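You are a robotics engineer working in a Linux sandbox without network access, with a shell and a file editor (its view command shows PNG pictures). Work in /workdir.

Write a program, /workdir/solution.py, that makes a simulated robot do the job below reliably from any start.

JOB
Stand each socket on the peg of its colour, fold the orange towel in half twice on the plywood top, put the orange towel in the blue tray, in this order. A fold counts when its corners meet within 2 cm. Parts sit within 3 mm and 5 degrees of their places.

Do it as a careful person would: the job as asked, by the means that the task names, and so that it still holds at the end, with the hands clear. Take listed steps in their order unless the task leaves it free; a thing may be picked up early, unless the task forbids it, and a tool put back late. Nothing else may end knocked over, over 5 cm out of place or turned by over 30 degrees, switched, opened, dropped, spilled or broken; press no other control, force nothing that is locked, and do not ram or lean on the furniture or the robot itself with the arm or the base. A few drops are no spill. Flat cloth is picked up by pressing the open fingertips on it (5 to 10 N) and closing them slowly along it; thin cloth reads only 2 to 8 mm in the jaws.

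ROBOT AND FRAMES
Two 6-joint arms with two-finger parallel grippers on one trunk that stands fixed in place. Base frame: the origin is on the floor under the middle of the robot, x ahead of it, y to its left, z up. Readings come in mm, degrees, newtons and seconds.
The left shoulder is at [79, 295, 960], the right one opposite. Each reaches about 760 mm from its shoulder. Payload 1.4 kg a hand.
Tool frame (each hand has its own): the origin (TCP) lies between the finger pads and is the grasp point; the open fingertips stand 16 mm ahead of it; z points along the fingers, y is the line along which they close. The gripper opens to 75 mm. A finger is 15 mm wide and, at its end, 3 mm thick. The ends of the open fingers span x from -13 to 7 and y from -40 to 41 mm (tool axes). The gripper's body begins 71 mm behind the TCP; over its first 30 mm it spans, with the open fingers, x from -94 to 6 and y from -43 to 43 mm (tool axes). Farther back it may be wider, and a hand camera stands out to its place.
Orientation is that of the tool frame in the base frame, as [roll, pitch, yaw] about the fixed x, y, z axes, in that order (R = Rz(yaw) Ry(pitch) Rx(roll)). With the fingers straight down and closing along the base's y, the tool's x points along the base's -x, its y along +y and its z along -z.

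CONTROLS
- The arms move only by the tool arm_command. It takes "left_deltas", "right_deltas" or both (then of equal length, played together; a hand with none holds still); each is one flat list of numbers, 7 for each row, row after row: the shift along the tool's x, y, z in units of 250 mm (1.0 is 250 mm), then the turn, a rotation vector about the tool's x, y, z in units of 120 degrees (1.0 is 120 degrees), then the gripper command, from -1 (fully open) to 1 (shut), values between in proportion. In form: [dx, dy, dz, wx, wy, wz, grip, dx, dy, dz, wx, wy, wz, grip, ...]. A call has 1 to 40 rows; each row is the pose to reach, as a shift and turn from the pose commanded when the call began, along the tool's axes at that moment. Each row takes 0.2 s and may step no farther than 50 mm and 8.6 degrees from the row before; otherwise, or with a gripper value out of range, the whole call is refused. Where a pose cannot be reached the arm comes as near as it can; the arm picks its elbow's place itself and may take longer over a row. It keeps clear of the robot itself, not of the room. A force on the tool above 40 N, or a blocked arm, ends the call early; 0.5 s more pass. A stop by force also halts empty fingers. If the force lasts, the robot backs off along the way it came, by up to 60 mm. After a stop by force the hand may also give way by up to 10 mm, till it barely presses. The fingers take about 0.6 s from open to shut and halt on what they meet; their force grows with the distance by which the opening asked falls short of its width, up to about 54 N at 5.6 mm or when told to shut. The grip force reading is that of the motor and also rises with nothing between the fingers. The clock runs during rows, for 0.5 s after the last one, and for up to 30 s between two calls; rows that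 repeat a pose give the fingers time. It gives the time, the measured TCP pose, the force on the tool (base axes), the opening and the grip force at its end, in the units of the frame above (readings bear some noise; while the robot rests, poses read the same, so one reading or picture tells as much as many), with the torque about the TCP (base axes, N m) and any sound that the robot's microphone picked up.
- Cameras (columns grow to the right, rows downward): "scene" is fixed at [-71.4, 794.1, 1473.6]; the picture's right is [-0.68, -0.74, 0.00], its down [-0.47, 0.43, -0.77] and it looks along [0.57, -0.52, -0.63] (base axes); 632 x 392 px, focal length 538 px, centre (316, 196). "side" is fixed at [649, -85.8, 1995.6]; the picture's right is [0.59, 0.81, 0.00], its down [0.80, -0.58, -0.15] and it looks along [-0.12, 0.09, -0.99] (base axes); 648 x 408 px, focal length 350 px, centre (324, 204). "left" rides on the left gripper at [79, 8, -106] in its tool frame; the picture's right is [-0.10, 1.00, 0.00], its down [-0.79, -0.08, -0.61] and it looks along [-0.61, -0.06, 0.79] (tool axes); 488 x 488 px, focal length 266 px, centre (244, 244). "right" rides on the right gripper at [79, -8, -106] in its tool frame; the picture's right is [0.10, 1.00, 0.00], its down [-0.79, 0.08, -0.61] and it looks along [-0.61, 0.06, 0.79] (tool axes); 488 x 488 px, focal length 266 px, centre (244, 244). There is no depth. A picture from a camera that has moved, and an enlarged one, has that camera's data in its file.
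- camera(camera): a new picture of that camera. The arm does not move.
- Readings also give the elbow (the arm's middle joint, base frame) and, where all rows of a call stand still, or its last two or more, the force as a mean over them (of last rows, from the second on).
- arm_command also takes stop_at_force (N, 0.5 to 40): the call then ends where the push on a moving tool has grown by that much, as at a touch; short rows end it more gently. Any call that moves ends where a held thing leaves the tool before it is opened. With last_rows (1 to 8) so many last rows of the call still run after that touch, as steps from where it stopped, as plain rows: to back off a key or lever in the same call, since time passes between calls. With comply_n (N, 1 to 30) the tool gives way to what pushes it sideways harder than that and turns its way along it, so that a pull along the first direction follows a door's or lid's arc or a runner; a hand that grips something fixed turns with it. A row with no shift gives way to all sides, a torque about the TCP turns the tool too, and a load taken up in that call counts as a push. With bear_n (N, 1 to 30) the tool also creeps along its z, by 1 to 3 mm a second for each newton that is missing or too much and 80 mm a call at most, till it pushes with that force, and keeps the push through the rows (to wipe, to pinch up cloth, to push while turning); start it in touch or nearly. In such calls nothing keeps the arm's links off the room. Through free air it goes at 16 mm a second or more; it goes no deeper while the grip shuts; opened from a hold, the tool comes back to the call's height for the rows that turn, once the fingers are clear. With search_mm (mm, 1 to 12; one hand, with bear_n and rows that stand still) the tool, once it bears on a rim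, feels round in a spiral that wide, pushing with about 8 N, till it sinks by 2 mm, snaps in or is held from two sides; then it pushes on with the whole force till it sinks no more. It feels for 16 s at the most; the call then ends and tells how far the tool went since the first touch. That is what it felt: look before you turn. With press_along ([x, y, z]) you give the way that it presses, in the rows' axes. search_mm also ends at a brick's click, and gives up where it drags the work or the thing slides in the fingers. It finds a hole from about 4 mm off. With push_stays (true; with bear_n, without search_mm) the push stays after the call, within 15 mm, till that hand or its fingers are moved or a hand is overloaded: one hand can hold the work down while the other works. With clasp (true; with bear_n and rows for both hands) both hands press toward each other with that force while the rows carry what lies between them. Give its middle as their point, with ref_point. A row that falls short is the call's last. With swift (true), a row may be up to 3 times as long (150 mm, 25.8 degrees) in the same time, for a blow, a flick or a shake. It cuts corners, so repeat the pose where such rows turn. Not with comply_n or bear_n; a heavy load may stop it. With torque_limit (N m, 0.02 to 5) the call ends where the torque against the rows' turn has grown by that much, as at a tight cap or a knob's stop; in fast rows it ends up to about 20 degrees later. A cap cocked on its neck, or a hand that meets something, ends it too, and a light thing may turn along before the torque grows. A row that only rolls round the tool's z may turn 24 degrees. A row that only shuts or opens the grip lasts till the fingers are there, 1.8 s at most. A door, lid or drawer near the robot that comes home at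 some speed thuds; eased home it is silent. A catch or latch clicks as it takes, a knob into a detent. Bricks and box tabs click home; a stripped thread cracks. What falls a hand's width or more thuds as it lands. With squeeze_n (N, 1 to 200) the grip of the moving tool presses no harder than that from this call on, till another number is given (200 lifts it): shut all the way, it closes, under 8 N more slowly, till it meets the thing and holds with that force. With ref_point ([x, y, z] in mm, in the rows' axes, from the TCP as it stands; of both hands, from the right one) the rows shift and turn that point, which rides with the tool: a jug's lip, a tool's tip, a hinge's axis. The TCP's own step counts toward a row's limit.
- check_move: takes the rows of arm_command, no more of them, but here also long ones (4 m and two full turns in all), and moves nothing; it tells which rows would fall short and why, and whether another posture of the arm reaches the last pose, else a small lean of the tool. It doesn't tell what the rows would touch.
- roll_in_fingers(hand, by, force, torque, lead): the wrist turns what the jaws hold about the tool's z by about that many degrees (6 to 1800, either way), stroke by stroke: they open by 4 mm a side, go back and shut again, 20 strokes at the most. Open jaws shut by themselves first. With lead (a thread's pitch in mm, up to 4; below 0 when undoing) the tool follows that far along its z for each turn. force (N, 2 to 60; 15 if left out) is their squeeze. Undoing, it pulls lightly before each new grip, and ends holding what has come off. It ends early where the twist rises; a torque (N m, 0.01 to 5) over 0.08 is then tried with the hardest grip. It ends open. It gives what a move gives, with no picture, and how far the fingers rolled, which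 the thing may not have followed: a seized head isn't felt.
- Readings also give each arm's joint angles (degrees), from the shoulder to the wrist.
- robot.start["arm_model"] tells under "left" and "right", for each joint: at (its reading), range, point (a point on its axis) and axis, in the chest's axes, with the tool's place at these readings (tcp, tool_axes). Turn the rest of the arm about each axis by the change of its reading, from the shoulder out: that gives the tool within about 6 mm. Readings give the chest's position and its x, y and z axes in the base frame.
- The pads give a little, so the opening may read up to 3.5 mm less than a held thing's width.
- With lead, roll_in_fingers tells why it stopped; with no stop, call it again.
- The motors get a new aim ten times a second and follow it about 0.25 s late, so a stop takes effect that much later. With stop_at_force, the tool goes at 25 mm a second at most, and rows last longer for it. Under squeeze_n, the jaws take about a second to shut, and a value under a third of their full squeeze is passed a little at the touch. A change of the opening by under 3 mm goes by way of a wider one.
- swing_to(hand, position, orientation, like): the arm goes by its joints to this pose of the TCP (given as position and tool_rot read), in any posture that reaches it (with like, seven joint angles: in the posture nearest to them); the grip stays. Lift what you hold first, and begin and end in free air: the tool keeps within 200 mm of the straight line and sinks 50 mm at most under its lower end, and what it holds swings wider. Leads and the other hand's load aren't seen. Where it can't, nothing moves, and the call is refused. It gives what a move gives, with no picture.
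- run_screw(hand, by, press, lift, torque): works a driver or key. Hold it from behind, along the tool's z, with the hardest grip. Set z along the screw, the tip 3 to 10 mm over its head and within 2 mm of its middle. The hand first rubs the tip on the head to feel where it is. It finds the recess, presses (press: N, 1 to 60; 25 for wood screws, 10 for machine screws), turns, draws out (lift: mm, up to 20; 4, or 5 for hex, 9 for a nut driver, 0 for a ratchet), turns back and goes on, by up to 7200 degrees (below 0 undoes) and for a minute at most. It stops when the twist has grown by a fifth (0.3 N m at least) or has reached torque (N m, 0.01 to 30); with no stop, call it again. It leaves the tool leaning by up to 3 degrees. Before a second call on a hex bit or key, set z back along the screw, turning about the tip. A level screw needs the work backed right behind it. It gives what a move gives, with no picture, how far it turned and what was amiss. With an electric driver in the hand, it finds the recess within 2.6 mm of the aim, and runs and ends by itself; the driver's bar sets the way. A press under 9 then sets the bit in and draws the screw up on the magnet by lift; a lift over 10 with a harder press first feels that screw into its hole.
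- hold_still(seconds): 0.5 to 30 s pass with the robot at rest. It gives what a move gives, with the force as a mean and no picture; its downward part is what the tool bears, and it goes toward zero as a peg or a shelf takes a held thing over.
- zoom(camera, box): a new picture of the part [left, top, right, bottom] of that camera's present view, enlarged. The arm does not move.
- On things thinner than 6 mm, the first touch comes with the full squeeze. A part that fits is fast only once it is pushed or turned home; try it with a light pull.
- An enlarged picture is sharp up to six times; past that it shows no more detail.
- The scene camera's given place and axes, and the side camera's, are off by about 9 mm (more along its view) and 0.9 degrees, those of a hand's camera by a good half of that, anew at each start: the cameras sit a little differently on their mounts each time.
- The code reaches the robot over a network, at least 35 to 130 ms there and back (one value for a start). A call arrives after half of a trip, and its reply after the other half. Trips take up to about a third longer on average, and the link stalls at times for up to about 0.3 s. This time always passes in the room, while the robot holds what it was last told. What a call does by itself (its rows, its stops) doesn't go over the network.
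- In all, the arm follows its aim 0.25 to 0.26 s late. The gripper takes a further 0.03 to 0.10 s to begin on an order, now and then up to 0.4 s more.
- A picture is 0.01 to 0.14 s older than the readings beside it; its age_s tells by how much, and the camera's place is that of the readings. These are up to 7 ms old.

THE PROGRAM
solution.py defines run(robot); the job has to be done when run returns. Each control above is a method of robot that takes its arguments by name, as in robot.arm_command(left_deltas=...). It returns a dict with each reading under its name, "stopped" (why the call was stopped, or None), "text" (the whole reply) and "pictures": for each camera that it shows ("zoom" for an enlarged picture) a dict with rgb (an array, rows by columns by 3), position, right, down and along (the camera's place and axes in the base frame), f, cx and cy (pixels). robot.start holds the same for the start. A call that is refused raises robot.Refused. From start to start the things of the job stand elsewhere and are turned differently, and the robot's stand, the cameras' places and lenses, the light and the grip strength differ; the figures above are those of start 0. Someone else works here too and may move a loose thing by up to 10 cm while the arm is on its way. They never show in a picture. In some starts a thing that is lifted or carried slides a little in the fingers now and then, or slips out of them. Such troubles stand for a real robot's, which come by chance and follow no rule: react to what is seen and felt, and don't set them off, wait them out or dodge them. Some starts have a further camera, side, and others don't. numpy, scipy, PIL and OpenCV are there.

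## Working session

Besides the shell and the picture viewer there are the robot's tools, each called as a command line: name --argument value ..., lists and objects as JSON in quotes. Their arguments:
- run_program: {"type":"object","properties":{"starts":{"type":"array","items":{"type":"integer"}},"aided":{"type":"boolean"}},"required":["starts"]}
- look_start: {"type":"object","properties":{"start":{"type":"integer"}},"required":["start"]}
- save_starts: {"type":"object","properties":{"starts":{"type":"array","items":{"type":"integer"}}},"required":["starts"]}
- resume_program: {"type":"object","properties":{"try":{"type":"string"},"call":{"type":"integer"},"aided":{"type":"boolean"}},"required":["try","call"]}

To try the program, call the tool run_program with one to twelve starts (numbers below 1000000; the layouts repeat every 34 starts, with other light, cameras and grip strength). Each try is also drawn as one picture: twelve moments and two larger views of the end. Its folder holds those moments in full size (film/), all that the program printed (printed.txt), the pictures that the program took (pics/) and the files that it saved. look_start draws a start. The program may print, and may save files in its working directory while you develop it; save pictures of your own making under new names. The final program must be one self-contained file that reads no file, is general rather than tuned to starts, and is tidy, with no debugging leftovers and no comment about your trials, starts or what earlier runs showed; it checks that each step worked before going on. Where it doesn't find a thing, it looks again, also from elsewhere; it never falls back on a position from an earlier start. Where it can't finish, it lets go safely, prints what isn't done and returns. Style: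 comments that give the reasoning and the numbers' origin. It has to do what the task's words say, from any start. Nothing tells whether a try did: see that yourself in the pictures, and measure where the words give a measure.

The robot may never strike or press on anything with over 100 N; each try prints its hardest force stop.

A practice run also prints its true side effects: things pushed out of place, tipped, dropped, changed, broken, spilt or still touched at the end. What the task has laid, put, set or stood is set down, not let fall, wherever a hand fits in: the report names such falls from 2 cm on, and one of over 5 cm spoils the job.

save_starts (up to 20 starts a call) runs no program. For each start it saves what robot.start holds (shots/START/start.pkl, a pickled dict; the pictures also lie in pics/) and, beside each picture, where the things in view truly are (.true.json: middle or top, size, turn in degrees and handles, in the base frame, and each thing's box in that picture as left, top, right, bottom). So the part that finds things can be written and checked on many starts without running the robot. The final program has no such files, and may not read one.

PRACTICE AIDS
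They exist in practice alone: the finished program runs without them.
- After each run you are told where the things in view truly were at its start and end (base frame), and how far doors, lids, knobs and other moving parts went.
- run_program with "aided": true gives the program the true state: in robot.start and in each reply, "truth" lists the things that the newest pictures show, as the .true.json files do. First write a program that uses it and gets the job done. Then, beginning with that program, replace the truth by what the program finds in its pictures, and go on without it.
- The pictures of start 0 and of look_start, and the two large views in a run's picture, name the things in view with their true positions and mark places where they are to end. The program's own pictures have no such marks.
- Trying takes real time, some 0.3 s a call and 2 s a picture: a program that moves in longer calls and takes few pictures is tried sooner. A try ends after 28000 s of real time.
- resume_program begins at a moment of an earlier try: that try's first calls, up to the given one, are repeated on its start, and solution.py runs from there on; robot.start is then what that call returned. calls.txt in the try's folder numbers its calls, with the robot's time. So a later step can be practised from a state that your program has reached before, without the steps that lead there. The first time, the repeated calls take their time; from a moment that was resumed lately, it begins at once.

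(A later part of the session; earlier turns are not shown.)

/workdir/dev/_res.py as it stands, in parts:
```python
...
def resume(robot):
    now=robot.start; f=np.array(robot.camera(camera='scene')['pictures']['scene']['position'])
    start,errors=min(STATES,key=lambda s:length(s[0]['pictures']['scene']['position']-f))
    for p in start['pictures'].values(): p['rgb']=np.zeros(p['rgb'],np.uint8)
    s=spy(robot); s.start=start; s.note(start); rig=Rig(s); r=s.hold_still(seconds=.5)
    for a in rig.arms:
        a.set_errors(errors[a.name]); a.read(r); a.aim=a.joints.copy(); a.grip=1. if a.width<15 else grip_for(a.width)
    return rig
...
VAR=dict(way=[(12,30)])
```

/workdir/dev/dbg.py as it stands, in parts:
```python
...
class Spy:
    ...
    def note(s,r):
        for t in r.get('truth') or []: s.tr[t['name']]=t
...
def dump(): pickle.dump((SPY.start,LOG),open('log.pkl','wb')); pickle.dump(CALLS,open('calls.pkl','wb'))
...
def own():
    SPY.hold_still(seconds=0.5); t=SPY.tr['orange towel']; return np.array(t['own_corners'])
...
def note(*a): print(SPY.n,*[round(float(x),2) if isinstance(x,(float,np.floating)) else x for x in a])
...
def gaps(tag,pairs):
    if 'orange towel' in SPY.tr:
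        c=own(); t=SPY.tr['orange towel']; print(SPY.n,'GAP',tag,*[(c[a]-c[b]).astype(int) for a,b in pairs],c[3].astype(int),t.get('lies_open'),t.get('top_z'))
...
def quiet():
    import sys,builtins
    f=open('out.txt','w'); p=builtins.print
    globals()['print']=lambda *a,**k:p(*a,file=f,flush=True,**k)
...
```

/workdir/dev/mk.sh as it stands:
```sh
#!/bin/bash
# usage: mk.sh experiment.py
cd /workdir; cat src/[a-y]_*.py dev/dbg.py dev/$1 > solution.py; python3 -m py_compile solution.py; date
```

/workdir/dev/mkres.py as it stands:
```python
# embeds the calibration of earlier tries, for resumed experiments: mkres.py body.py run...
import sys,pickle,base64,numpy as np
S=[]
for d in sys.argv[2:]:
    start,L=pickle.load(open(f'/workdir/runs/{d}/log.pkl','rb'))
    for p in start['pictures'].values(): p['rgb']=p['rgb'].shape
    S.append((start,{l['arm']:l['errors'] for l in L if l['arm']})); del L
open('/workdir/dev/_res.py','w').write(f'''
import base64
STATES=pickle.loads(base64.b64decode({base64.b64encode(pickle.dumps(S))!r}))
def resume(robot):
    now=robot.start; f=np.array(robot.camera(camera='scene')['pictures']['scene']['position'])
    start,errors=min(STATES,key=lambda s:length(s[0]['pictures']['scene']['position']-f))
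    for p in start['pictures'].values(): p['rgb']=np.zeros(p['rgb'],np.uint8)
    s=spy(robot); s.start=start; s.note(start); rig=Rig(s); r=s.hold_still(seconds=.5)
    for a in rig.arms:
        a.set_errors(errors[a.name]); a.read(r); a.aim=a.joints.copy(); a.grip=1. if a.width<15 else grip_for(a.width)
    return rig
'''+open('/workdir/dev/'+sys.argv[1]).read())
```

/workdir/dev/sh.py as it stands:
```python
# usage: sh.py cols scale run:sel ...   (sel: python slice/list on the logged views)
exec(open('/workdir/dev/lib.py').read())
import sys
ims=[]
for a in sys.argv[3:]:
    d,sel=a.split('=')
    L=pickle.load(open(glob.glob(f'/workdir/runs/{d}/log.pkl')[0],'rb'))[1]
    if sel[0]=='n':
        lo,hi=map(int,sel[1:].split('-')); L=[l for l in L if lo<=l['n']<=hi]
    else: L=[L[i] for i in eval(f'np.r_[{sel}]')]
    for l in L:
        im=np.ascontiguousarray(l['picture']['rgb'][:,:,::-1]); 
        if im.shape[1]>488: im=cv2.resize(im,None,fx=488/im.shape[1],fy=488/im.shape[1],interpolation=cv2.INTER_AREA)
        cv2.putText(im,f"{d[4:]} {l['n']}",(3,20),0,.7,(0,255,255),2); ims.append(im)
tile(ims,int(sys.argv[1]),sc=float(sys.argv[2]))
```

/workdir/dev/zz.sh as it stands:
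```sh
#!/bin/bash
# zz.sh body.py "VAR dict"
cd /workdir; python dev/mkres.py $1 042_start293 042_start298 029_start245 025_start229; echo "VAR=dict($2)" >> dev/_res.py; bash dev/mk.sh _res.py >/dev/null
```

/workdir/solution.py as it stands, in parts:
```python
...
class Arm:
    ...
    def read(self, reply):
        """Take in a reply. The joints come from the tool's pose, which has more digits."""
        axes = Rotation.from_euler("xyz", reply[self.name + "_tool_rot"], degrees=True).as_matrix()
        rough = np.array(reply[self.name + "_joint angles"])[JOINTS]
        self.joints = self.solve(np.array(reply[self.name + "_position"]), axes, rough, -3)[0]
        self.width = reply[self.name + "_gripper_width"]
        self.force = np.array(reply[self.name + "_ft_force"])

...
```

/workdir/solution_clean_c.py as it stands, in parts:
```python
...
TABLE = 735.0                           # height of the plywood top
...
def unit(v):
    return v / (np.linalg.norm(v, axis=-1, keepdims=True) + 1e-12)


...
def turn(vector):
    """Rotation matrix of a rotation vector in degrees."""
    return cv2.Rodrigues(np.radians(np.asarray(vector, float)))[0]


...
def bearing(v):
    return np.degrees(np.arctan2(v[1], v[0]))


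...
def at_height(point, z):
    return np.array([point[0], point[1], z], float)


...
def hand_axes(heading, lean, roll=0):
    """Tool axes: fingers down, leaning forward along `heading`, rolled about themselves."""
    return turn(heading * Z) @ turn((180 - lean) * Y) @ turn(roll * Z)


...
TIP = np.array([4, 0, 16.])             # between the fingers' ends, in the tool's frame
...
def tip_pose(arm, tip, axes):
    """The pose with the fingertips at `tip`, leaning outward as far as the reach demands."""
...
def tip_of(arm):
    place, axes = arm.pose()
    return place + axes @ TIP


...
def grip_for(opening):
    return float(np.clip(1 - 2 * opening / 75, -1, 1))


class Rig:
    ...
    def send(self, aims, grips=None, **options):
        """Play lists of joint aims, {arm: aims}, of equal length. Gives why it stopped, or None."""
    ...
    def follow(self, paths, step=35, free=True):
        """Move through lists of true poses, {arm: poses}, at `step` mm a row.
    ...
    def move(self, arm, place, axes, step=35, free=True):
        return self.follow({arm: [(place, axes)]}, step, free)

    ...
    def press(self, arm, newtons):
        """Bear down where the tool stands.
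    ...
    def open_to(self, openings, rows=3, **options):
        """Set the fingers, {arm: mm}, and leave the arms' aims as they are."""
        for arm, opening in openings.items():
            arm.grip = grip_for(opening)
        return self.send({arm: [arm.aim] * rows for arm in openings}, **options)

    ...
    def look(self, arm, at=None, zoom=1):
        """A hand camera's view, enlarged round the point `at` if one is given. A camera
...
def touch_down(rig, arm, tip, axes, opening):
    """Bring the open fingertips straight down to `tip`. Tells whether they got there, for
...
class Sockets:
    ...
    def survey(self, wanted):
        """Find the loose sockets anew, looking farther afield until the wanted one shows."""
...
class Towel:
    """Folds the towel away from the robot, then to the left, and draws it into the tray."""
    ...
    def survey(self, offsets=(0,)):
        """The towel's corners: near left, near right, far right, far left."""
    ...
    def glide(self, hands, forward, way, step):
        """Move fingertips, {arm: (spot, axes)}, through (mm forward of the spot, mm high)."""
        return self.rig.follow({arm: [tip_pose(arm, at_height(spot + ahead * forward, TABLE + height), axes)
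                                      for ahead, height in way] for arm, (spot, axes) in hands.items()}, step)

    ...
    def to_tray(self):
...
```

View /workdir/view/a.png

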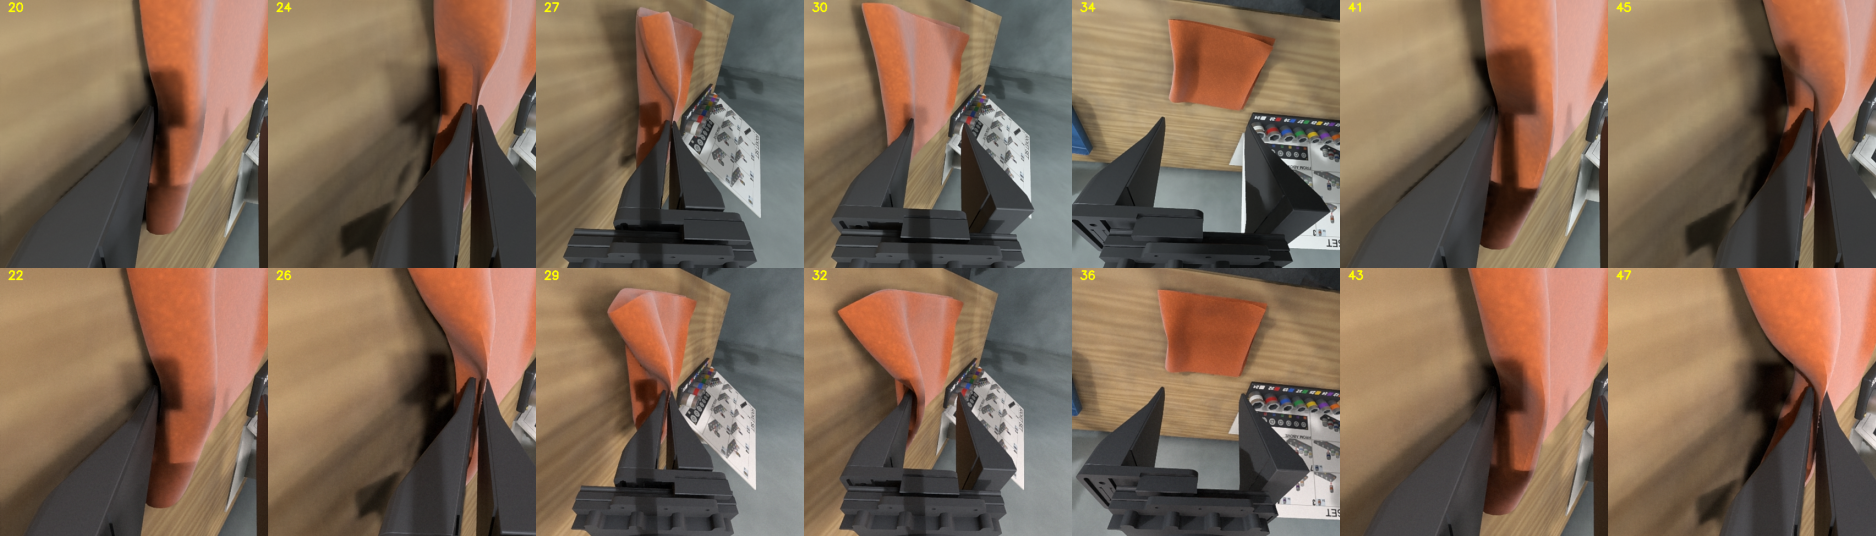

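```bash
cd /workdir && grep -n -A32 "def take_folded\|def draw_in\|def to_tray" runs/016_start*/solution.py 2>/dev/null | head -0; f=$(ls runs/014*/solution.py | head -1); awk '/def to_tray/,/^def |^# ----/' $f | head -50; for d in runs/01[2-6]*; do if grep -q "GAP fold2" $d/out.txt 2>/dev/null; then echo "$(basename $d) | $(grep -h 'GAP fold2' $d/out.txt | cut -d' ' -f4- | sed 's/\[ *[0-9]\{3\}.*\] //') | W $(sed -n '/GAP fold2/,$p' $d/out.txt | grep ' pinch ' | awk '{printf "%s ",$4}') $(grep -c scoop $d/out.txt) | $(grep -h 'GAP end\|GAP tray' $d/out.txt | tail -1| cut -d' ' -f4-| sed 's/\[ [0-9]\{3\}.*\] //')"; fi; done | sed 's/  */ /g'
```

```text
    def to_tray(self):
        rig, arm = self.rig, self.rig.right
        arm.grip = -1
        rig.rest(arm)
        outline, _ = self.outline_of(find_roughly(rig, arm, tray_mask, 70000, "tray"), tray_mask, TABLE + 30, (50, -50))
        centre, size, yaw = cv2.minAreaRect(outline[:, :2].astype(np.float32))
        centre, inlet = at_height(centre, TABLE), turn(wrap(yaw, 90) * Z) @ -Y
        note('tray', centre - ttray()[0], np.array(size), wrap(yaw - ttray()[1], 90))  #D
        corners = self.survey()
        ahead = unit(corners[2] - corners[1])
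        left = np.cross(Z, ahead)
        opening = VAR['open3']
        spot, axes = (corners[1] + corners[2]) / 2 + (opening / 2 - 6) * left, hand_axes(bearing(ahead), 0)
        arm.grip = grip_for(opening)
        self.glide({arm: (spot, axes)}, left, [(0, 70)], 35)
        pinch(rig, arm, spot, turn(VAR['tilt3'] * ahead) @ axes, opening, 7, (opening / 2 + VAR['more3']) * left)
        spot = tip_of(arm); gaps('pinched', ((0, 3), (1, 3), (2, 3)))  #D
        rig.look(arm)  #D
        high = VAR['high']
        self.glide({arm: (spot, axes)}, -left, [(0, 20), (15, high)], 15)
        hands = {arm: (centre, hand_axes(bearing(inlet) + 90, 0))}
        self.glide(hands, inlet, [(max(-170, (spot - centre) @ inlet + 60), high), (-40, high)], 15)
        rig.look(arm); gaps('rim', ((0, 3), (1, 3), (2, 3)))  #D
        self.glide(hands, inlet, [(45, 45), (72, 18)], 12)
        note('  w', arm.width); rig.look(arm)  #D
        rig.open_to({arm: 40}, 2)
        self.glide(hands, inlet, [(72, 100)], 15)
        arm.grip = -1
        self.middle = centre
        self.survey()
        gaps('end', ((0, 3), (1, 3), (2, 3)))  #D


import pickle
LOG=[]; CALLS=[]
class Spy:
    def __init__(s,robot): s.r=robot; s.start=robot.start; s.Refused=robot.Refused; s.last=robot.start; s.n=0; s.tr={}; s.note(robot.start)
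    def note(s,r):
        for t in r.get('truth') or []: s.tr[t['name']]=t
    def __getattr__(s,k):
        def f(**kw):
            r=getattr(s.r,k)(**kw); s.n+=1; s.note(r)
            if 't' in r: s.last=r
            CALLS.append((s.n,k,kw,{a:b for a,b in r.items() if a not in('pictures','truth')}))
            if r.get('stopped'): print('  [%d %s]'%(s.n,r['stopped'][11:].replace('; the commanded pose is now the measured one','')))
            return r
        return f
_vi=View.__init__
def _init(self,picture,arm=None):
012_start34 | [ 2 -5 6] [8 3 6] [11 -4 16] 0.26 754.0 | W 3.4 0 | [ 2 -2 5] [10 -1 2] [ 18 -19 12] 0.26 765.0
012_start36 | [ 62 -40 11] [ 13 -54 27] [ 94 -259 0] 0.37 774.0 | W 2.0 0 | [ 71 -16 28] [ 65 -104 6] 0.37 780.0
012_start39 | [ 3 -2 4] [17 5 0] [17 0 12] 0.28 755.0 | W 3.4 0 | [3 1 3] [19 -1 0] [ 27 -15 6] 0.27 767.0
012_start40 | [ 16 -23 2] [ 2 20 13] 0.36 763.0 | W 2.0 0 | [ 19 -20 14] [ 57 -56 14] [ 95 -276 4] 0.38 778.0
012_start43 | [2 1 2] [20 20 1] [20 15 8] 0.29 755.0 | W 11.2 0 | [2 1 2] [16 17 2] [31 3 5] 0.29 763.0
012_start45 | [ 2 -4 8] [11 -6 1] [ 12 -13 20] 0.27 756.0 | W 6.5 0 | [ 1 -2 7] [ 12 -18 1] [ 22 -40 11] 0.27 769.0
012_start46 | [ 2 -2 1] [31 16 3] [33 -1 11] 0.29 759.0 | W 4.9 0 | [ 0 -1 1] [29 -2 2] [ 23 -17 10] 0.28 765.0
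012_start47 | [ 1 -5 1] [ 1 -9 5] [ 0 -14 22] 0.25 758.0 | W 7.3 0 | [ 0 -2 2] [ -4 -14 3] [ -1 -31 12] 0.27 761.0
012_start53 | [ 2 -1 1] [9 3 2] [ 8 0 15] 0.26 757.0 | W 4.3 0 | [1 0 2] [7 0 3] [ 16 -14 13] 0.27 765.0
012_start59 | [ 2 -1 2] [ 0 -33 29] [ 4 -51 24] 0.25 765.0 | W 6.3 0 | [ 3 -2 1] [ 8 14 0] [11 -2 4] 0.27 762.0
012_start65 | [-1 -2 6] [ 0 4 11] [ 1 -11 6] 0.26 774.0 | W 5.6 0 | [-1 -1 6] [0 0 8] [ 5 -13 8] 0.25 771.0
013_start34 | [ 5 -5 1] [ 1 12 8] [ 3 -5 5] 0.27 761.0 | W 8.0 0 | [ 4 -4 4] [ 7 -2 7] [ 11 -20 3] 0.26 764.0
013_start36 | [-1 2 1] [-4 14 0] [-4 8 10] 0.26 756.0 | W 4.8 0 | [0 3 2] [5 4 3] [ 5 -2 9] 0.26 758.0
013_start39 | [3 0 2] [-8 3 2] [-6 -1 10] 0.26 753.0 | W 2.8 0 | [2 2 2] [-8 2 3] [ 1 -14 7] 0.26 760.0
013_start40 | [ 6 -12 1] [-8 32 3] [-6 0 8] 0.26 775.0 | W 3.7 0 | [ 7 -14 2] [-5 20 10] [ 6 -19 8] 0.26 780.0
013_start43 | [3 1 2] [-2 18 0] [-2 13 5] 0.26 755.0 | W 9.8 0 | [1 2 2] [-9 7 4] [17 -9 7] 0.27 762.0
013_start45 | [ 0 -1 2] [-18 5 4] [-16 0 17] 0.27 756.0 | W 2.9 0 | [-1 1 1] [-20 0 5] [-16 -8 12] 0.27 760.0
013_start46 | [ 2 -3 2] [ 1 20 17] [-4 10 12] 0.26 769.0 | W 6.8 0 | [ 0 -2 2] [18 17 13] [13 -5 8] 0.28 763.0
013_start47 | [ 49 -51 0] [ 34 -44 16] [ 74 -279 0] 0.38 769.0 | W 1.8 0 | [ 52 -50 0] [ 62 -100 33] [ 62 -275 4] 0.38 783.0
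013_start53 | [3 1 3] [-3 6 9] [-3 -1 12] 0.26 769.0 | W 10.0 0 | [1 2 6] [-3 3 10] [ 6 -15 9] 0.26 761.0
013_start59 | [2 1 2] [-1 23 10] [-7 12 13] 0.26 768.0 | W 10.0 0 | [2 2 2] [-1 5 12] [ -3 -11 13] 0.26 762.0
013_start64 | [ 6 -4 0] [-1 17 2] [ 3 5 11] 0.26 758.0 | W 9.9 0 | [ 3 -1 1] [-1 11 5] [ 16 -17 8] 0.28 762.0
013_start65 | [4 1 2] [-3 3 5] [-14 -28 21] 0.27 760.0 | W 9.6 0 | [ 5 -4 2] [ -4 -11 5] [ -1 -43 21] 0.27 764.0
014_start43 | [-313 -46 0] [ -76 -230 0] [-150 -27 2] 0.52 781.0 | W 1.6 0 | [-312 -46 0] [ -76 -236 0] [-149 -27 2] [591 188 736] 0.52 779.0
014_start69 | [-295 83 0] [-230 -232 0] [-205 -8 22] 0.49 777.0 | W 0.0 0 | [-297 81 0] [-232 -234 0] [-206 -7 17] [729 59 736] 0.49 776.0
014_start71 | [1 0 1] [-11 18 1] [-7 5 20] 0.26 762.0 | W 3.4 0 | [ 0 -8 2] [-1 9 3] [ 3 -13 12] 0.26 763.0
014_start72 | [-43 -6 21] [ -16 -251 25] [-146 -72 27] 0.32 777.0 | W 2.2 0 | [-27 23 9] [-116 -112 0] [-151 37 25] 0.29 787.0
014_start75 | [7 2 2] [ 25 -200 24] [48 -7 0] 0.29 778.0 | W 4.8 0 | [4 2 2] [-123 -140 7] [ 23 -38 1] 0.29 780.0
014_start76 | [-4 1 8] [-5 6 12] [-5 -1 23] 0.25 759.0 | W 3.0 0 | [-2 1 8] [-7 -7 6] [-10 -20 13] 0.26 759.0
014_start78 | [-315 -43 0] [-126 -281 0] [-210 -42 8] 0.55 771.0 | W 0.0 0 | [-312 -43 0] [-126 -282 0] [-206 -42 8] [669 120 736] 0.55 771.0
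014_start82 | [-318 -26 0] [-160 -250 0] [-11 -5 3] 0.54 759.0 | W 0.0 0 | [-316 -20 0] [-162 -247 0] [-10 -4 3] [697 61 736] 0.54 759.0
014_start83 | [ 3 -3 1] [-5 13 5] [ 5 -9 14] 0.26 764.0 | W 9.4 0 | [2 0 2] [-2 4 6] [ 7 -17 12] 0.26 763.0
014_start84 | [-11 -1 7] [ -3 -164 41] [-8 -3 8] 0.24 782.0 | W 3.1 0 | [-1 9 10] [ -32 -179 20] [ 17 -25 5] 0.28 781.0
014_start85 | [ 15 -14 0] [6 3 3] [ 11 -18 16] 0.26 770.0 | W 3.5 0 | [ 14 -19 3] [ 12 -18 5] [ 25 -59 3] 0.28 760.0
014_start86 | [ 0 -4 8] [-11 20 0] [-9 6 13] 0.27 761.0 | W 4.2 0 | [ 19 -31 5] [-3 0 2] [ 3 -15 6] 0.25 775.0
015_start72 | [1 2 3] [14 7 0] [16 -1 19] 0.27 755.0 | W 3.0 0 | [2 6 1] [23 1 0] [21 -2 3] 0.27 767.0
015_start87 | [ 3 -4 3] [-13 0 15] [-19 -28 5] 0.27 775.0 | W 4.4 0 | [ 4 -5 2] [-9 -6 9] [ 5 -31 4] 0.25 783.0
015_start88 | [-48 -42 1] [ -47 -243 3] [-21 -1 5] 0.34 767.0 | W 2.3 0 | [ 3 -103 1] [ 47 -445 14] [ 65 -160 16] 0.46 781.0
015_start89 | [ 7 -18 0] [-89 -29 3] [ 80 -107 0] 0.34 768.0 | W 2.1 0 | [ 7 -13 0] [-84 -42 3] [ 67 -98 -1] 0.3 783.0
015_start90 | [ 15 -25 1] [-25 -1 3] [ 17 -206 6] 0.31 775.0 | W 2.2 3 | [ 15 -13 -16] [-31 6 -1] [ 52 -145 -20] 0.31 779.0
015_start91 | [-203 -10 22] [-164 -228 2] [-90 -56 1] 0.45 779.0 | W 0.0 1.7 2 | [-187 -159 0] [ -76 -403 7] [ -31 -156 7] [531 -65 736] 0.67 781.0
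015_start92 | [0 3 2] [ 6 -1 1] [ 8 -4 9] 0.28 750.0 | W 6.8 2 | [-1 4 2] [7 3 1] [12 -3 8] 0.27 756.0
015_start93 | [-55 -30 7] [-219 -356 1] [ 27 -373 0] 0.67 766.0 | W 0.0 2.2 3 | [-62 -20 5] [-236 -230 43] [-168 -306 4] [613 -63 736] 0.46 779.0
015_start94 | [-64 4 2] [-61 -2 11] [-1 -6 2] 0.32 752.0 | W 0.0 0 | 
015_start95 | [-1 -3 9] [-28 -84 2] [ 75 -233 0] 0.38 766.0 | W 1.8 0 | [-6 6 13] [-15 -54 6] [ 87 -178 1] 0.32 776.0
015_start96 | [0 2 2] [-3 3 3] [-6 -3 14] 0.26 754.0 | W 4.0 2 | [0 2 2] [-1 4 3] [-4 -1 12] 0.26 757.0
015_start97 | [-317 -18 0] [-205 -234 2] [ 2 -29 3] 0.56 765.0 | W 0.0 0 | [-317 -18 0] [-205 -234 2] [ 2 -29 3] [550 140 736] 0.56 765.0
016_start100 | [-1 1 1] [-7 7 2] [-7 1 14] 0.26 752.0 | W 6.0 2 | [0 3 1] [-5 6 2] [-6 2 13] 0.26 757.0
016_start101 | [ 2 -3 1] [-6 3 3] [ -6 -11 7] 0.27 757.0 | W 3.1 2 | [ 2 -3 3] [-4 0 4] [ -2 -17 7] 0.26 760.0
016_start102 | [2 1 2] [-9 -8 3] [ -9 -41 5] 0.27 774.0 | W 2.8 2 | [2 2 3] [ -7 -16 3] [ -9 -49 5] 0.27 772.0
016_start103 | [ 2 -2 1] [-5 5 2] [-11 -1 13] 0.26 757.0 | W 2.8 2 | [0 1 2] [-5 1 4] [-10 -4 10] 0.25 770.0
016_start104 | [ 1 -2 1] [-2 7 2] [ 0 -7 7] 0.26 758.0 | W 3.5 2 | [ 1 -1 2] [-2 0 3] [ 2 -21 7] 0.27 762.0
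016_start105 | [1 0 2] [-10 10 2] [ -3 -10 5] 0.26 761.0 | W 2.8 2 | [2 0 2] [-6 5 3] [ -2 -25 4] 0.26 763.0
016_start106 | [1 0 2] [2 6 3] [1 1 8] 0.26 755.0 | W 4.0 2 | [0 2 2] [3 4 3] [1 0 6] 0.27 758.0
016_start107 | [1 1 2] [-8 -2 3] [-8 -7 5] 0.26 752.0 | W 0.0 3.2 4 | [0 2 2] [ -2 -15 3] [ -1 -19 6] 0.27 761.0
016_start108 | [ 2 -1 2] [-1 0 3] [ 0 -7 5] 0.26 751.0 | W 2.6 2 | [2 1 2] [ 0 -15 3] [ 0 -19 6] 0.26 761.0
016_start109 | [ 2 -3 3] [-6 0 3] [ 1 -17 4] 0.27 756.0 | W 3.1 2 | [ 2 -4 2] [-3 -1 3] [ -2 -22 6] 0.27 762.0
016_start98 | [2 0 2] [-4 3 2] [-4 -3 11] 0.26 751.0 | W 3.7 0.0 3.1 4.0 8 | [-1 7 2] [-6 12 2] [-6 13 8] 0.24 768.0
016_start99 | [ 2 -3 1] [-10 5 2] [ -3 -13 12] 0.27 758.0 | W 3.4 2 | [ 5 -8 2] [-2 -5 3] [ 6 -24 9] 0.26 764.0
```

```bash
cd /workdir && sed -n '/GAP fold1/,/GAP fold2/p' runs/022_start167/out.txt; cat > dev/g1.py <<'E'
import re,glob,numpy as np
np.set_printoptions(precision=1,suppress=True,linewidth=200)
R=[]
def nums(s): return [float(x) for x in re.findall(r'-?\d+\.?\d*',s)]
for d in sorted(glob.glob('runs/018*')+glob.glob('runs/02[12]*')):
    t=open(d+'/out.txt').read()
    if 'GAP fold2' not in t: continue
    L=t[t.index('GAP fold1'):].split('\n'); k=[i for i,l in enumerate(L) if 'GAP fold2' in l][0]; L=L[:k+1]
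    g=nums(L[-1].split('fold2')[1]); f1=nums(L[0].split('fold1')[1])
    if abs(g[4])>20: continue
    pin=[nums(l.split('right')[1]) for l in L if ' pinch ' in l]; laid=[nums(l.split('laid')[1]) for l in L if '  laid' in l][0]
    touch=[nums(l.split('touch')[1]) for l in L if '  touch' in l][0]
    far=[nums(l.split('right')[1]) for l in L if '  far' in l][-1]
    whole=[nums(l.split('towel')[1]) for l in t[:t.index('GAP fold1')].split('\n') if re.match(r'\d+ towel',l)][-1]
    r=[g[4],g[7],(g[4]+g[7])/2,len(pin),pin[-1][0],touch[1],pin[-1][2],far[0],far[1],far[2],laid[1],laid[2],whole[0],f1[4]]
    R.append(r); print(d[5:],np.array(r))
R=np.array(R); print('g1 g2 mean n W touchy piny W2 farx fary laidy laidz whole f1y'); print(R.mean(0),R.std(0)); print(np.round(np.corrcoef(R.T)[2],2).tolist())
E
python dev/g1.py; for r in 018_start137 021_start149 022_start167; do grep -h "self.whole\[0\] - .*) \* left\|3[0-9] \* left" runs/$r/solution.py; done
```

```text
200 GAP fold1 [0 1 2] [1 5 5] [500  57 736] 0.51 747.0
202 towel [374. 160. 372. 158.]
204   corner [-3.7 -2.4  0. ]
207   at [0.  0.3 0.8]
208   touch [-0.6  0.4  0.4] 3.97 [0.5 0.4 9.8]
209   pinch right 4.6 [-1.9  1.8 -0.1]
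211   w 4.3
212 lifted [[499, 47, 738], [474, -276, 813], [466, -277, 802], [499, 46, 736]] 838.0
213   left behind 0.0
215   far right 4.6 [ 2.9 -0.5  0. ]
216   laid [ 1.1 -2.8 12.1]
217 laid [[499, 48, 738], [489, -24, 762], [490, -26, 743], [499, 46, 736]] 765.0
222 GAP fold2 [0 1 2] [ 6 -2  2] [ 6 -6  5] [497  47 736] 0.26 752.0
018_start136 [ -5.   -9.   -7.    1.    5.3  -0.8   0.    5.3   1.9   8.3  -2.2  13.7 368.    3. ]
018_start137 [  9.    2.    5.5   1.    4.2  -0.8  -0.1   3.9   4.4  11.   -3.8  12.3 370.    2. ]
018_start138 [  15.  -168.   -76.5    2.    10.5   -0.5    3.8   10.4    2.7   13.3   -0.5   14.   366.    -1. ]
018_start139 [  5.    0.    2.5   1.    5.5  -0.5   0.    5.3   0.   11.8  -0.2  14.4 366.    1. ]
018_start140 [  6.    0.    3.    1.    5.7  -0.6  -0.9   5.5   1.4  12.6  -1.1  14.5 369.    1. ]
018_start141 [  4.   -1.    1.5   1.    5.1  -0.3  -0.1   4.8   1.1  10.9  -1.6  15.9 369.    2. ]
018_start144 [  3.   -2.    0.5   1.    4.6  -0.2  -0.5   4.5   1.8  11.9  -2.3  13.9 368.    1. ]
018_start145 [  4.   -2.    1.    1.    5.    1.    1.4   4.7   0.2  14.7  -4.6  12.1 366.    0. ]
018_start147 [  2.    2.    2.    1.    5.    0.   -0.5   5.    1.9  15.5  -1.9  14.4 368.    2. ]
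021_start148 [ 14.    8.   11.    1.    4.6  -0.8   0.2   4.3  -3.    4.5  -1.1  22.6 364.    0. ]
021_start149 [  4.   -3.    0.5   1.    5.    0.7   1.8   4.8   2.    2.9  -0.3  13.2 367.    2. ]
021_start150 [  2.   -1.    0.5   1.    5.3   0.1   2.5   5.3  -2.1  -0.6  -3.5  14.6 368.    3. ]
021_start152 [  3.   -5.   -1.    1.    5.2  -0.8  -0.3   5.    4.9  -6.8  -3.2  13.  370.    2. ]
021_start153 [  6.    0.    3.    1.    5.   -0.7  -0.6   5.   -2.7  -2.5  -3.2  14.4 368.    4. ]
021_start154 [  7.    3.    5.    1.    5.3  -1.9  -1.    5.2  -0.3   0.2  -4.2  12.5 370.    2. ]
021_start155 [  2.   -6.   -2.    2.    4.1   0.6   9.7   4.    2.    4.1  -2.1  14.  368.    1. ]
021_start156 [  9.    4.    6.5   1.    4.6   0.3   1.1   4.3  -3.2  -0.6   1.9  14.4 366.    0. ]
021_start157 [  6.    2.    4.    1.    4.4  -1.8  -0.3   4.4   2.    1.7  -2.3  13.5 370.    4. ]
021_start158 [ 13.   -7.    3.    1.    3.5   0.3   1.4   3.3   1.2 -11.6   1.5  14.8 368.   -1. ]
021_start159 [  4.   -2.    1.    2.    4.2   0.3   7.1   4.2   0.6   2.8  -2.2  12.7 366.    2. ]
022_start160 [  4.    3.    3.5   1.    5.7   0.6   2.2   4.6  -2.3   5.6   0.7  13.9 366.    5. ]
022_start161 [  1.   -2.   -0.5   1.    6.5  -0.1   1.1   6.5   0.8   4.1  -1.4  12.9 365.    6. ]
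022_start162 [  7.    3.    5.    1.    5.    0.2   2.4   5.   -2.2   3.1  -0.1  16.4 367.    4. ]
022_start163 [  7.    2.    4.5   1.    4.7   0.1   1.3   4.7  -0.4   0.5  -1.6  11.5 369.    4. ]
022_start164 [  7.    1.    4.    1.    4.6  -0.6   1.    4.6  -1.2   4.5  -0.2  12.9 366.    3. ]
022_start166 [  8.    6.    7.    1.    4.5   0.6   0.9   4.5  -4.9   4.5  -3.3  13.2 369.    3. ]
022_start167 [ -2.   -6.   -4.    1.    4.6   0.4   1.8   4.6   2.9  -0.5  -2.8  12.1 368.    5. ]
022_start168 [ 10.    8.    9.    1.    4.3   0.5   1.6   4.2  -1.    0.3   0.3  14.7 371.    5. ]
022_start169 [ 13.    7.   10.    1.    6.2   0.8   1.2   6.   -1.3   2.5  -0.2  16.4 368.    3. ]
022_start185 [  2.    0.    1.    1.    5.5  -1.3   1.7   5.2  -1.6  -2.7  -0.8  12.  369.    6. ]
g1 g2 mean n W touchy piny W2 farx fary laidy laidz whole f1y
[  5.7  -5.4   0.1   1.1   5.1  -0.2   1.3   5.    0.2   4.2  -1.5  14.  367.8   2.5] [ 4.5 30.5 14.7  0.3  1.2  0.7  2.2  1.2  2.3  6.3  1.6  2.   1.7  1.9]
[-0.16, 0.99, 1.0, -0.59, -0.83, 0.09, -0.25, -0.84, -0.34, -0.27, -0.04, 0.13, 0.19, 0.3]
        target = corner + (self.whole[0] - 16) * left
        target = {arm: corner + (self.whole[0] - 4) * left}
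        target = {arm: corner + (self.whole[0] - 4) * left}
        hand = {arm: (target[arm] + ((spot - corner) @ ahead + 2) * ahead - 32 * left, axes)}
```

```bash
cd /workdir && for r in 021_start149 022_start167 023_start209 025_start229; do echo "== $r"; grep -hE "self.whole\[0\] - .*\) \* left|\* left, axes\)\}$|8 \+ pile|SECOND_SPAN / 2|^SECOND_SPAN|doubt=\(" runs/$r/solution.py; done; grep -h "GAP fold2" runs/02[3-9]*/out.txt runs/03*/out.txt; cat dev/fakelog.py; sed -n 205,226p runs/042_start298/calls.txt | cut -c1-200
```

```text
== 021_start149
        self.carry(hands, forward, [(-12, 28 + pile), (0, 8 + pile)], 9)
        self.glide(hands, forward, [(50, 8 + pile)], 10)
        target = {arm: corner + (self.whole[0] - 4) * left}
        hand = {arm: (target[arm] + ((spot - corner) @ ahead + 1) * ahead - (41 - VAR['bias']) * left, axes)}
== 022_start167
SECOND_SPAN = 50        # and two, which need more cloth to buckle
        self.carry(hands, forward, [(-12, 28 + pile), (0, 8 + pile)], 9)
        self.glide(hands, forward, [(50, 8 + pile)], 10)
                tip = corner + (SECOND_SPAN / 2 - ON_WOOD - 1) * left - inset * ahead
        target = {arm: corner + (self.whole[0] - 4) * left}
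        hand = {arm: (target[arm] + ((spot - corner) @ ahead + 2) * ahead - 32 * left, axes)}
== 023_start209
SECOND_SPAN = 50        # and two, which need more cloth to buckle
        self.carry(hands, forward, [(-12, 28 + pile), (0, 8 + pile)], 9)
        self.glide(hands, forward, [(50, 8 + pile)], 10)
                tip = corner + (SECOND_SPAN / 2 - ON_WOOD - 1) * left - inset * ahead
        target = {arm: corner + (self.whole[0] - 4) * left}
        hand = {arm: (target[arm] + ((spot - corner) @ ahead + 2) * ahead - 32 * left, axes)}
== 025_start229
SECOND_SPAN = 50        # and two, which need more cloth to buckle
        self.carry(hands, forward, [(-12, 28 + pile), (0, 8 + pile)], 9)
        self.glide(hands, forward, [(50, 8 + pile)], 10)
                tip = corner + (SECOND_SPAN / 2 - ON_WOOD - 1) * left - inset * ahead
        target = {arm: corner + (self.whole[0] - 4) * left}
        hand = {arm: (target[arm] + ((spot - corner) @ ahead + 1) * ahead - 35 * left, axes)}
        self.fold_over(hand, target, left, [(-147, 100), (-62, 65)], pile=5, doubt=(.9, .2, 0))
# rebuilds the right arm's calibration of a clean try from its pictures: fakelog.py run...
import json,glob,pickle,sys,numpy as np,importlib.util
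from PIL import Image
np.set_printoptions(precision=1,suppress=True,linewidth=200)
spec=importlib.util.spec_from_file_location('s','/workdir/solution_clean_c.py'); S=importlib.util.module_from_spec(spec); spec.loader.exec_module(S)
def pic(f):
    j=json.load(open(f)); j['rgb']=np.array(Image.open(f[:-4]+'png').convert('RGB')); return j
for r in sys.argv[1:]:
    start=pickle.load(open(f'/workdir/shots/{r[9:]}/start.pkl','rb')); arm=S.Arm(start,'right')
    fs=[f for f in sorted(glob.glob(f'/workdir/runs/{r}/pics/*.json')) if '/000_' not in f]
    i=[k for k,f in enumerate(fs) if 'right' in f][0]; V=[]
    for f in fs[i-1:i+7]:
        j=pic(f); A=np.array([j[k] for k in('right','down','along')]).T; R=S.Rotation.from_matrix(A@arm.lens_axes.T).as_matrix()
        q=arm.solve(np.array(j['position'])-R@arm.lens,R,np.array([0,35,85,40,90,0.]),-10)[0]
        arm.way=np.sign(q-arm.joints); arm.joints=q; V.append(S.View(j,arm))
    known=[]; sight=[(v,S.name_corners(v,known)) for v in V[1:]]
    m=S.calibrate(arm,(V[0],S.fingertip_pixels(V[0])),[s for s in sight if s[1]])[1]; print(r,arm.errors,m)
    pickle.dump((start,[dict(arm='left',errors=np.zeros(13)),dict(arm='right',errors=arm.errors)]),open(f'/workdir/runs/{r}/log.pkl','wb'))
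205 309.0 s arm_command
206 310.9 s arm_command
207 311.0 s camera
208 314.9 s arm_command
209 315.0 s camera
210 317.8 s arm_command
211 319.0 s arm_command
212 321.1 s arm_command
213 323.3 s arm_command
214 325.6 s arm_command
215 325.7 s camera
216 330.4 s arm_command
217 330.5 s camera
218 334.5 s arm_command
219 334.6 s camera
220 335.9 s arm_command
221 336.1 s camera
222 341.0 s arm_command
223 341.1 s camera
224 345.0 s arm_command
225 346.4 s arm_command
226 347.8 s arm_command
```

```bash
cd /workdir && cat dev/e17.py; cat > dev/z6.py <<'E'
P4=((0,3),(1,3),(2,3))
def scoop(rig, arm, edge, inward, tilt, first):
    along = np.cross(inward, Z); opening=50
    axes = turn(first * along) @ hand_axes(bearing(along), 0)
    tip = at_height(edge - 12 * inward, TABLE) + (opening / 2 + 2) * axes[:, 1]
    arm.grip = grip_for(opening)
    rig.move(arm, *tip_pose(arm, tip + 70 * Z, axes))
    if not touch_down(rig, arm, tip, axes, opening):
        return 0
    rig.press(arm, 2)
    place, axes = arm.pose(); f0=arm.force
    toe=TIP-(opening/2+2)*Y; foot=place+axes@toe-2*Z
    def pose(reach,more):
        A=turn(more*along)@axes; return foot+reach*inward-A@toe,A
    rig.follow({arm: [pose(0,0),pose(36,0)]}, 5, False)
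    if first!=tilt:
        rig.look(arm,edge+10*inward,2)
        rig.follow({arm: [pose(36+10*s,(tilt-first)*s) for s in (.25,.5,.75,1)]}, 8, False)
    p1,f1=arm.pose()[0],arm.force; rig.look(arm,edge+10*inward,2); gaps('slid',P4)
    openings = np.linspace(opening, 0, 9)[[*range(1, 9), 8, 8]]
    rig.send({arm: [arm.aim] * len(openings)}, grips=[grip_for(mm) for mm in openings])
    rig.open_to({arm: 0}, 2); w=arm.width; rig.look(arm,edge+10*inward,2)
    note('SC',f0,f1,'drop',(arm.pose()[0]-p1)[2],'W',w,'tip',tip_of(arm)-at_height(edge,TABLE))
    return w
def take(self,corners,tray):
    rig, arm = self.rig, self.rig.right
    for attempt,(first,tilt,off) in enumerate(VAR['tries']):
        edge, ahead = (corners[1] + corners[2]) / 2, unit(corners[2] - corners[1])
        left = np.cross(Z, ahead)
        if scoop(rig, arm, edge+off*ahead, left, tilt,first)>3.4 or attempt==len(VAR['tries'])-1: return ahead,hand_axes(0,0)
        p,A=arm.pose(); rig.follow({arm:[(p+up*Z+i*left,A) for i,up in VAR['way']]},6)
        rig.open_to({arm:45},4)
        self.glide({arm: (tip_of(arm), arm.pose()[1])}, left, [(-25,tip_of(arm)[2]-TABLE+5),(-25, 85)], 15)
        corners = self.survey()
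Towel.take_folded_edge=take
def run(robot):
    rig=resume(robot); arm=rig.right; quiet(); print(VAR)
    try:
        c=own(); t=Towel(rig,at_height(SPY.tr['orange towel']['centre'],TABLE)); t.whole=np.array([368,316,368,316])
        t.to_tray()
    finally: dump()
E
bash dev/zz.sh z6.py "way=[(15,30)],tries=[(64,64,0),(40,68,0)]"
```

```text
_run=run
def run(robot):
    s=spy(robot); quiet(); print(0,{})
    try: _run(s)
    finally: dump()
```

resume_program --try "042_start298" --call 223 --aided true

```text
start 298: the program ran to its end; ended at 444 s after 59 calls; force stops 1, the hardest at 40 N; side effects: none; picture: runs/063_start298/film.png
truly, at the start (base frame, mm): orange banded socket middle [466.0, 400.0, 754.0], turned 17.0 degrees; purple banded socket middle [465.0, 340.0, 754.0], turned -66.0 degrees; yellow banded socket middle [484.0, 136.0, 754.0], turned 27.0 degrees; green banded socket middle [464.0, 262.0, 754.0], turned -100.0 degrees; blue banded socket middle [395.0, 346.0, 754.0], turned -134.0 degrees; red banded socket middle [369.0, 239.0, 754.0], turned -68.0 degrees; white banded socket middle [419.0, 163.0, 754.0], turned 169.0 degrees; orange towel middle [530.0, -85.0, 736.0], its own corners [[350.0, 79.0, 736.0], [395.0, -288.0, 736.0], [710.0, -250.0, 736.0], [664.0, 117.0, 736.0]], 99% lying open; plywood top top [580.0, -70.0, 735.0], turned -90.0 degrees; blue tray top [597.0, -482.0, 739.0], turned -100.0 degrees
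truly, at the end (base frame, mm): orange banded socket middle [554.0, 379.0, 766.0], turned 11.0 degrees; purple banded socket middle [553.0, 344.0, 766.0], turned -66.0 degrees; yellow banded socket middle [554.0, 309.0, 766.0], turned 49.0 degrees; green banded socket middle [555.0, 272.0, 766.0], turned -97.0 degrees; blue banded socket middle [554.0, 234.0, 766.0], turned -151.0 degrees; red banded socket middle [554.0, 194.0, 766.0], turned -66.0 degrees; white banded socket middle [554.0, 152.0, 766.0], turned 170.0 degrees; orange towel middle [585.0, -496.0, 745.0], its own corners [[681.0, -428.0, 742.0], [683.0, -433.0, 742.0], [684.0, -438.0, 745.0], [680.0, -429.0, 740.0]], 25% lying open; plywood top top [580.0, -70.0, 735.0], turned -90.0 degrees; blue tray top [597.0, -482.0, 739.0], turned -100.0 degrees; blue tray middle [597.0, -482.0, 750.0], turned -100.0 degrees; lid middle [605.0, -890.0, 814.0], turned -85.0 degrees; socket set leaflet middle [693.0, 339.0, 868.0], turned -91.0 degrees
```

resume_program --try "029_start245" --call 231 --aided true

```text
start 245: the program ran to its end; ended at 450 s after 63 calls; force stops 0; side effects: none; picture: runs/064_start245/film.png
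truly, at the start (base frame, mm): orange banded socket middle [367.0, 231.0, 754.0], turned -172.0 degrees; purple banded socket middle [397.0, 293.0, 754.0], turned -173.0 degrees; yellow banded socket middle [439.0, 382.0, 754.0], turned 86.0 degrees; green banded socket middle [494.0, 340.0, 754.0], turned -60.0 degrees; blue banded socket middle [416.0, 119.0, 754.0], turned -133.0 degrees; red banded socket middle [466.0, 200.0, 754.0], turned -31.0 degrees; white banded socket middle [499.0, 432.0, 754.0], turned 178.0 degrees; orange towel middle [530.0, -135.0, 736.0], its own corners [[350.0, 29.0, 736.0], [395.0, -338.0, 736.0], [710.0, -300.0, 736.0], [664.0, 68.0, 736.0]], 99% lying open; plywood top top [580.0, -120.0, 735.0], turned -90.0 degrees; blue tray top [545.0, -523.0, 739.0], turned -106.0 degrees
truly, at the end (base frame, mm): orange banded socket middle [554.0, 329.0, 766.0], turned -156.0 degrees; purple banded socket middle [553.0, 295.0, 766.0], turned -173.0 degrees; yellow banded socket middle [554.0, 259.0, 766.0], turned 68.0 degrees; green banded socket middle [554.0, 223.0, 766.0], turned -74.0 degrees; blue banded socket middle [554.0, 185.0, 766.0], turned -118.0 degrees; red banded socket middle [554.0, 145.0, 766.0], turned -33.0 degrees; white banded socket middle [554.0, 102.0, 766.0], turned 138.0 degrees; orange towel middle [541.0, -530.0, 744.0], its own corners [[648.0, -488.0, 742.0], [649.0, -489.0, 743.0], [648.0, -491.0, 746.0], [649.0, -476.0, 740.0]], 26% lying open; plywood top top [580.0, -120.0, 735.0], turned -90.0 degrees; blue tray top [545.0, -523.0, 739.0], turned -106.0 degrees; blue tray middle [545.0, -523.0, 750.0], turned -106.0 degrees; socket set leaflet middle [691.0, 292.0, 868.0], turned -91.0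 degrees; lid middle [605.0, -940.0, 814.0], turned -85.0 degrees
```

resume_program --try "025_start229" --call 250 --aided true

```text
start 229: the program ran to its end; ended at 472 s after 61 calls; force stops 0; side effects: none; picture: runs/065_start229/film.png
truly, at the start (base frame, mm): orange banded socket middle [402.0, 518.0, 754.0], turned 111.0 degrees; purple banded socket middle [375.0, 378.0, 754.0], turned 75.0 degrees; yellow banded socket middle [303.0, 423.0, 754.0], turned 161.0 degrees; green banded socket middle [298.0, 259.0, 754.0], turned -71.0 degrees; blue banded socket middle [247.0, 471.0, 754.0], turned 93.0 degrees; red banded socket middle [350.0, 286.0, 754.0], turned -24.0 degrees; white banded socket middle [356.0, 444.0, 754.0], turned 65.0 degrees; orange towel middle [430.0, 15.0, 736.0], its own corners [[250.0, 179.0, 736.0], [295.0, -188.0, 736.0], [610.0, -150.0, 736.0], [564.0, 217.0, 736.0]], 99% lying open; plywood top top [480.0, 30.0, 735.0], turned -90.0 degrees; blue tray top [503.0, -333.0, 739.0], turned -96.0 degrees; socket set leaflet middle [634.0, 435.0, 868.0], turned -90.0 degrees
truly, at the end (base frame, mm): orange banded socket middle [453.0, 479.0, 766.0], turned 100.0 degrees; purple banded socket middle [454.0, 445.0, 766.0], turned 82.0 degrees; yellow banded socket middle [453.0, 409.0, 766.0], turned 151.0 degrees; green banded socket middle [454.0, 373.0, 766.0], turned -51.0 degrees; blue banded socket middle [453.0, 334.0, 766.0], turned 38.0 degrees; red banded socket middle [454.0, 295.0, 766.0], turned -20.0 degrees; white banded socket middle [454.0, 252.0, 766.0], turned 7.0 degrees; orange towel middle [492.0, -340.0, 745.0], its own corners [[574.0, -258.0, 741.0],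 [580.0, -263.0, 743.0], [579.0, -264.0, 745.0], [578.0, -261.0, 740.0]], 26% lying open; plywood top top [480.0, 30.0, 735.0], turned -90.0 degrees; blue tray top [503.0, -333.0, 739.0], turned -96.0 degrees; blue tray middle [503.0, -333.0, 750.0], turned -96.0 degrees; socket set leaflet middle [634.0, 435.0, 868.0], turned -90.0 degrees
```

```bash
cd /workdir && for r in 063 064 065; do echo == $r; grep -hE "SC|ST|GAP|  w " runs/$r*/out.txt; done; python dev/sh.py 6 .5 "063*=n15-46" "064*=n19-50" "065*=n19-50"
```

```text
== 063
11 GAP end [1 0 2] [ 2 -1  3] [ 5 -9  5] [503  92 736] 0.27 756.0
19 GAP slid [ 0 -1  2] [ 1 -1  3] [ 5 -9  5] [503 103 736] 0.26 755.0
22 SC [ 0.9 -0.2  3.3] [-1.2  0.8  0.4] drop -0.0 W 2.0 tip [-0.  32.3 24.9]
37 GAP slid [ 1 -1  2] [ 2 -1  3] [ 5 -9  5] [501 112 736] 0.26 767.0
40 SC [1.7 0.5 4.2] [ 2.5 -1.5  0.5] drop -3.77 W 3.2 tip [-3.6 43.8 21.7]
41 GAP pinched [0 0 2] [ 1 -2  3] [ 5 -9  5] [502 112 736] 0.25 771.0
44 GAP rim [1 2 1] [ 3 -2  7] [ 5 -4 15] [ 686 -330  736] 0.2 838.0
45   w 3.1
56 GAP end [1 1 2] [ 3 -4  2] [ 4 -9  5] [ 680 -429  740] 0.25 777.0
== 064
15 GAP end [-2 -2  2] [-1 -1  3] [ 0 -6  6] [501  46 736] 0.26 758.0
23 GAP slid [-2 -2  2] [-1 -1  3] [ 0 -6  6] [501  47 736] 0.25 760.0
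26 SC [-0.7  2.1  4.7] [ 2.6 -3.7  0.3] drop -1.57 W 3.0 tip [-2.5 35.9 24.6]
43 GAP slid [-2 -2  2] [-1 -1  3] [ 1 -6  6] [500  53 736] 0.25 766.0
46 SC [-0.4  0.7  3.8] [-3.2 -0.4  4.9] drop -1.38 W 3.0 tip [ 1.9 44.2 25. ]
47 GAP pinched [-2 -2  2] [-1 -1  3] [ 0 -7  6] [500  54 736] 0.25 768.0
50 GAP rim [ 2 -2 15] [ 3 -3 17] [ 3 -3 26] [ 659 -388  736] 0.21 825.0
51   w 2.7
60 GAP end [ -1 -12   2] [  0 -13   3] [ -1 -15   6] [ 649 -476  740] 0.26 769.0
== 065
15 GAP end [-5  2  1] [ 0 -2  2] [ 0 -5  5] [450 196 736] 0.26 754.0
23 GAP slid [-5  2  1] [ 0 -2  2] [-1 -5  5] [449 209 736] 0.26 754.0
26 SC [1.  0.8 3.4] [-1.3 -1.8  2.2] drop -3.16 W 2.4 tip [ 0.8 37.  20.4]
41 GAP slid [-5  2  1] [ 0 -1  2] [ 0 -4  5] [447 216 736] 0.25 767.0
44 SC [-0.1 -1.1  4. ] [1.4 0.  0.5] drop -3.05 W 3.2 tip [-5.1 41.1 21.5]
45 GAP pinched [-5  2  1] [ 0 -2  2] [ 0 -5  5] [447 216 736] 0.25 768.0
48 GAP rim [-4  4  3] [ 1  2 11] [ 1  1 17] [ 585 -184  747] 0.2 818.0
49   w 3.2
58 GAP end [-4  3  1] [ 2 -2  3] [ 1 -3  5] [ 578 -261  740] 0.26 775.0
```

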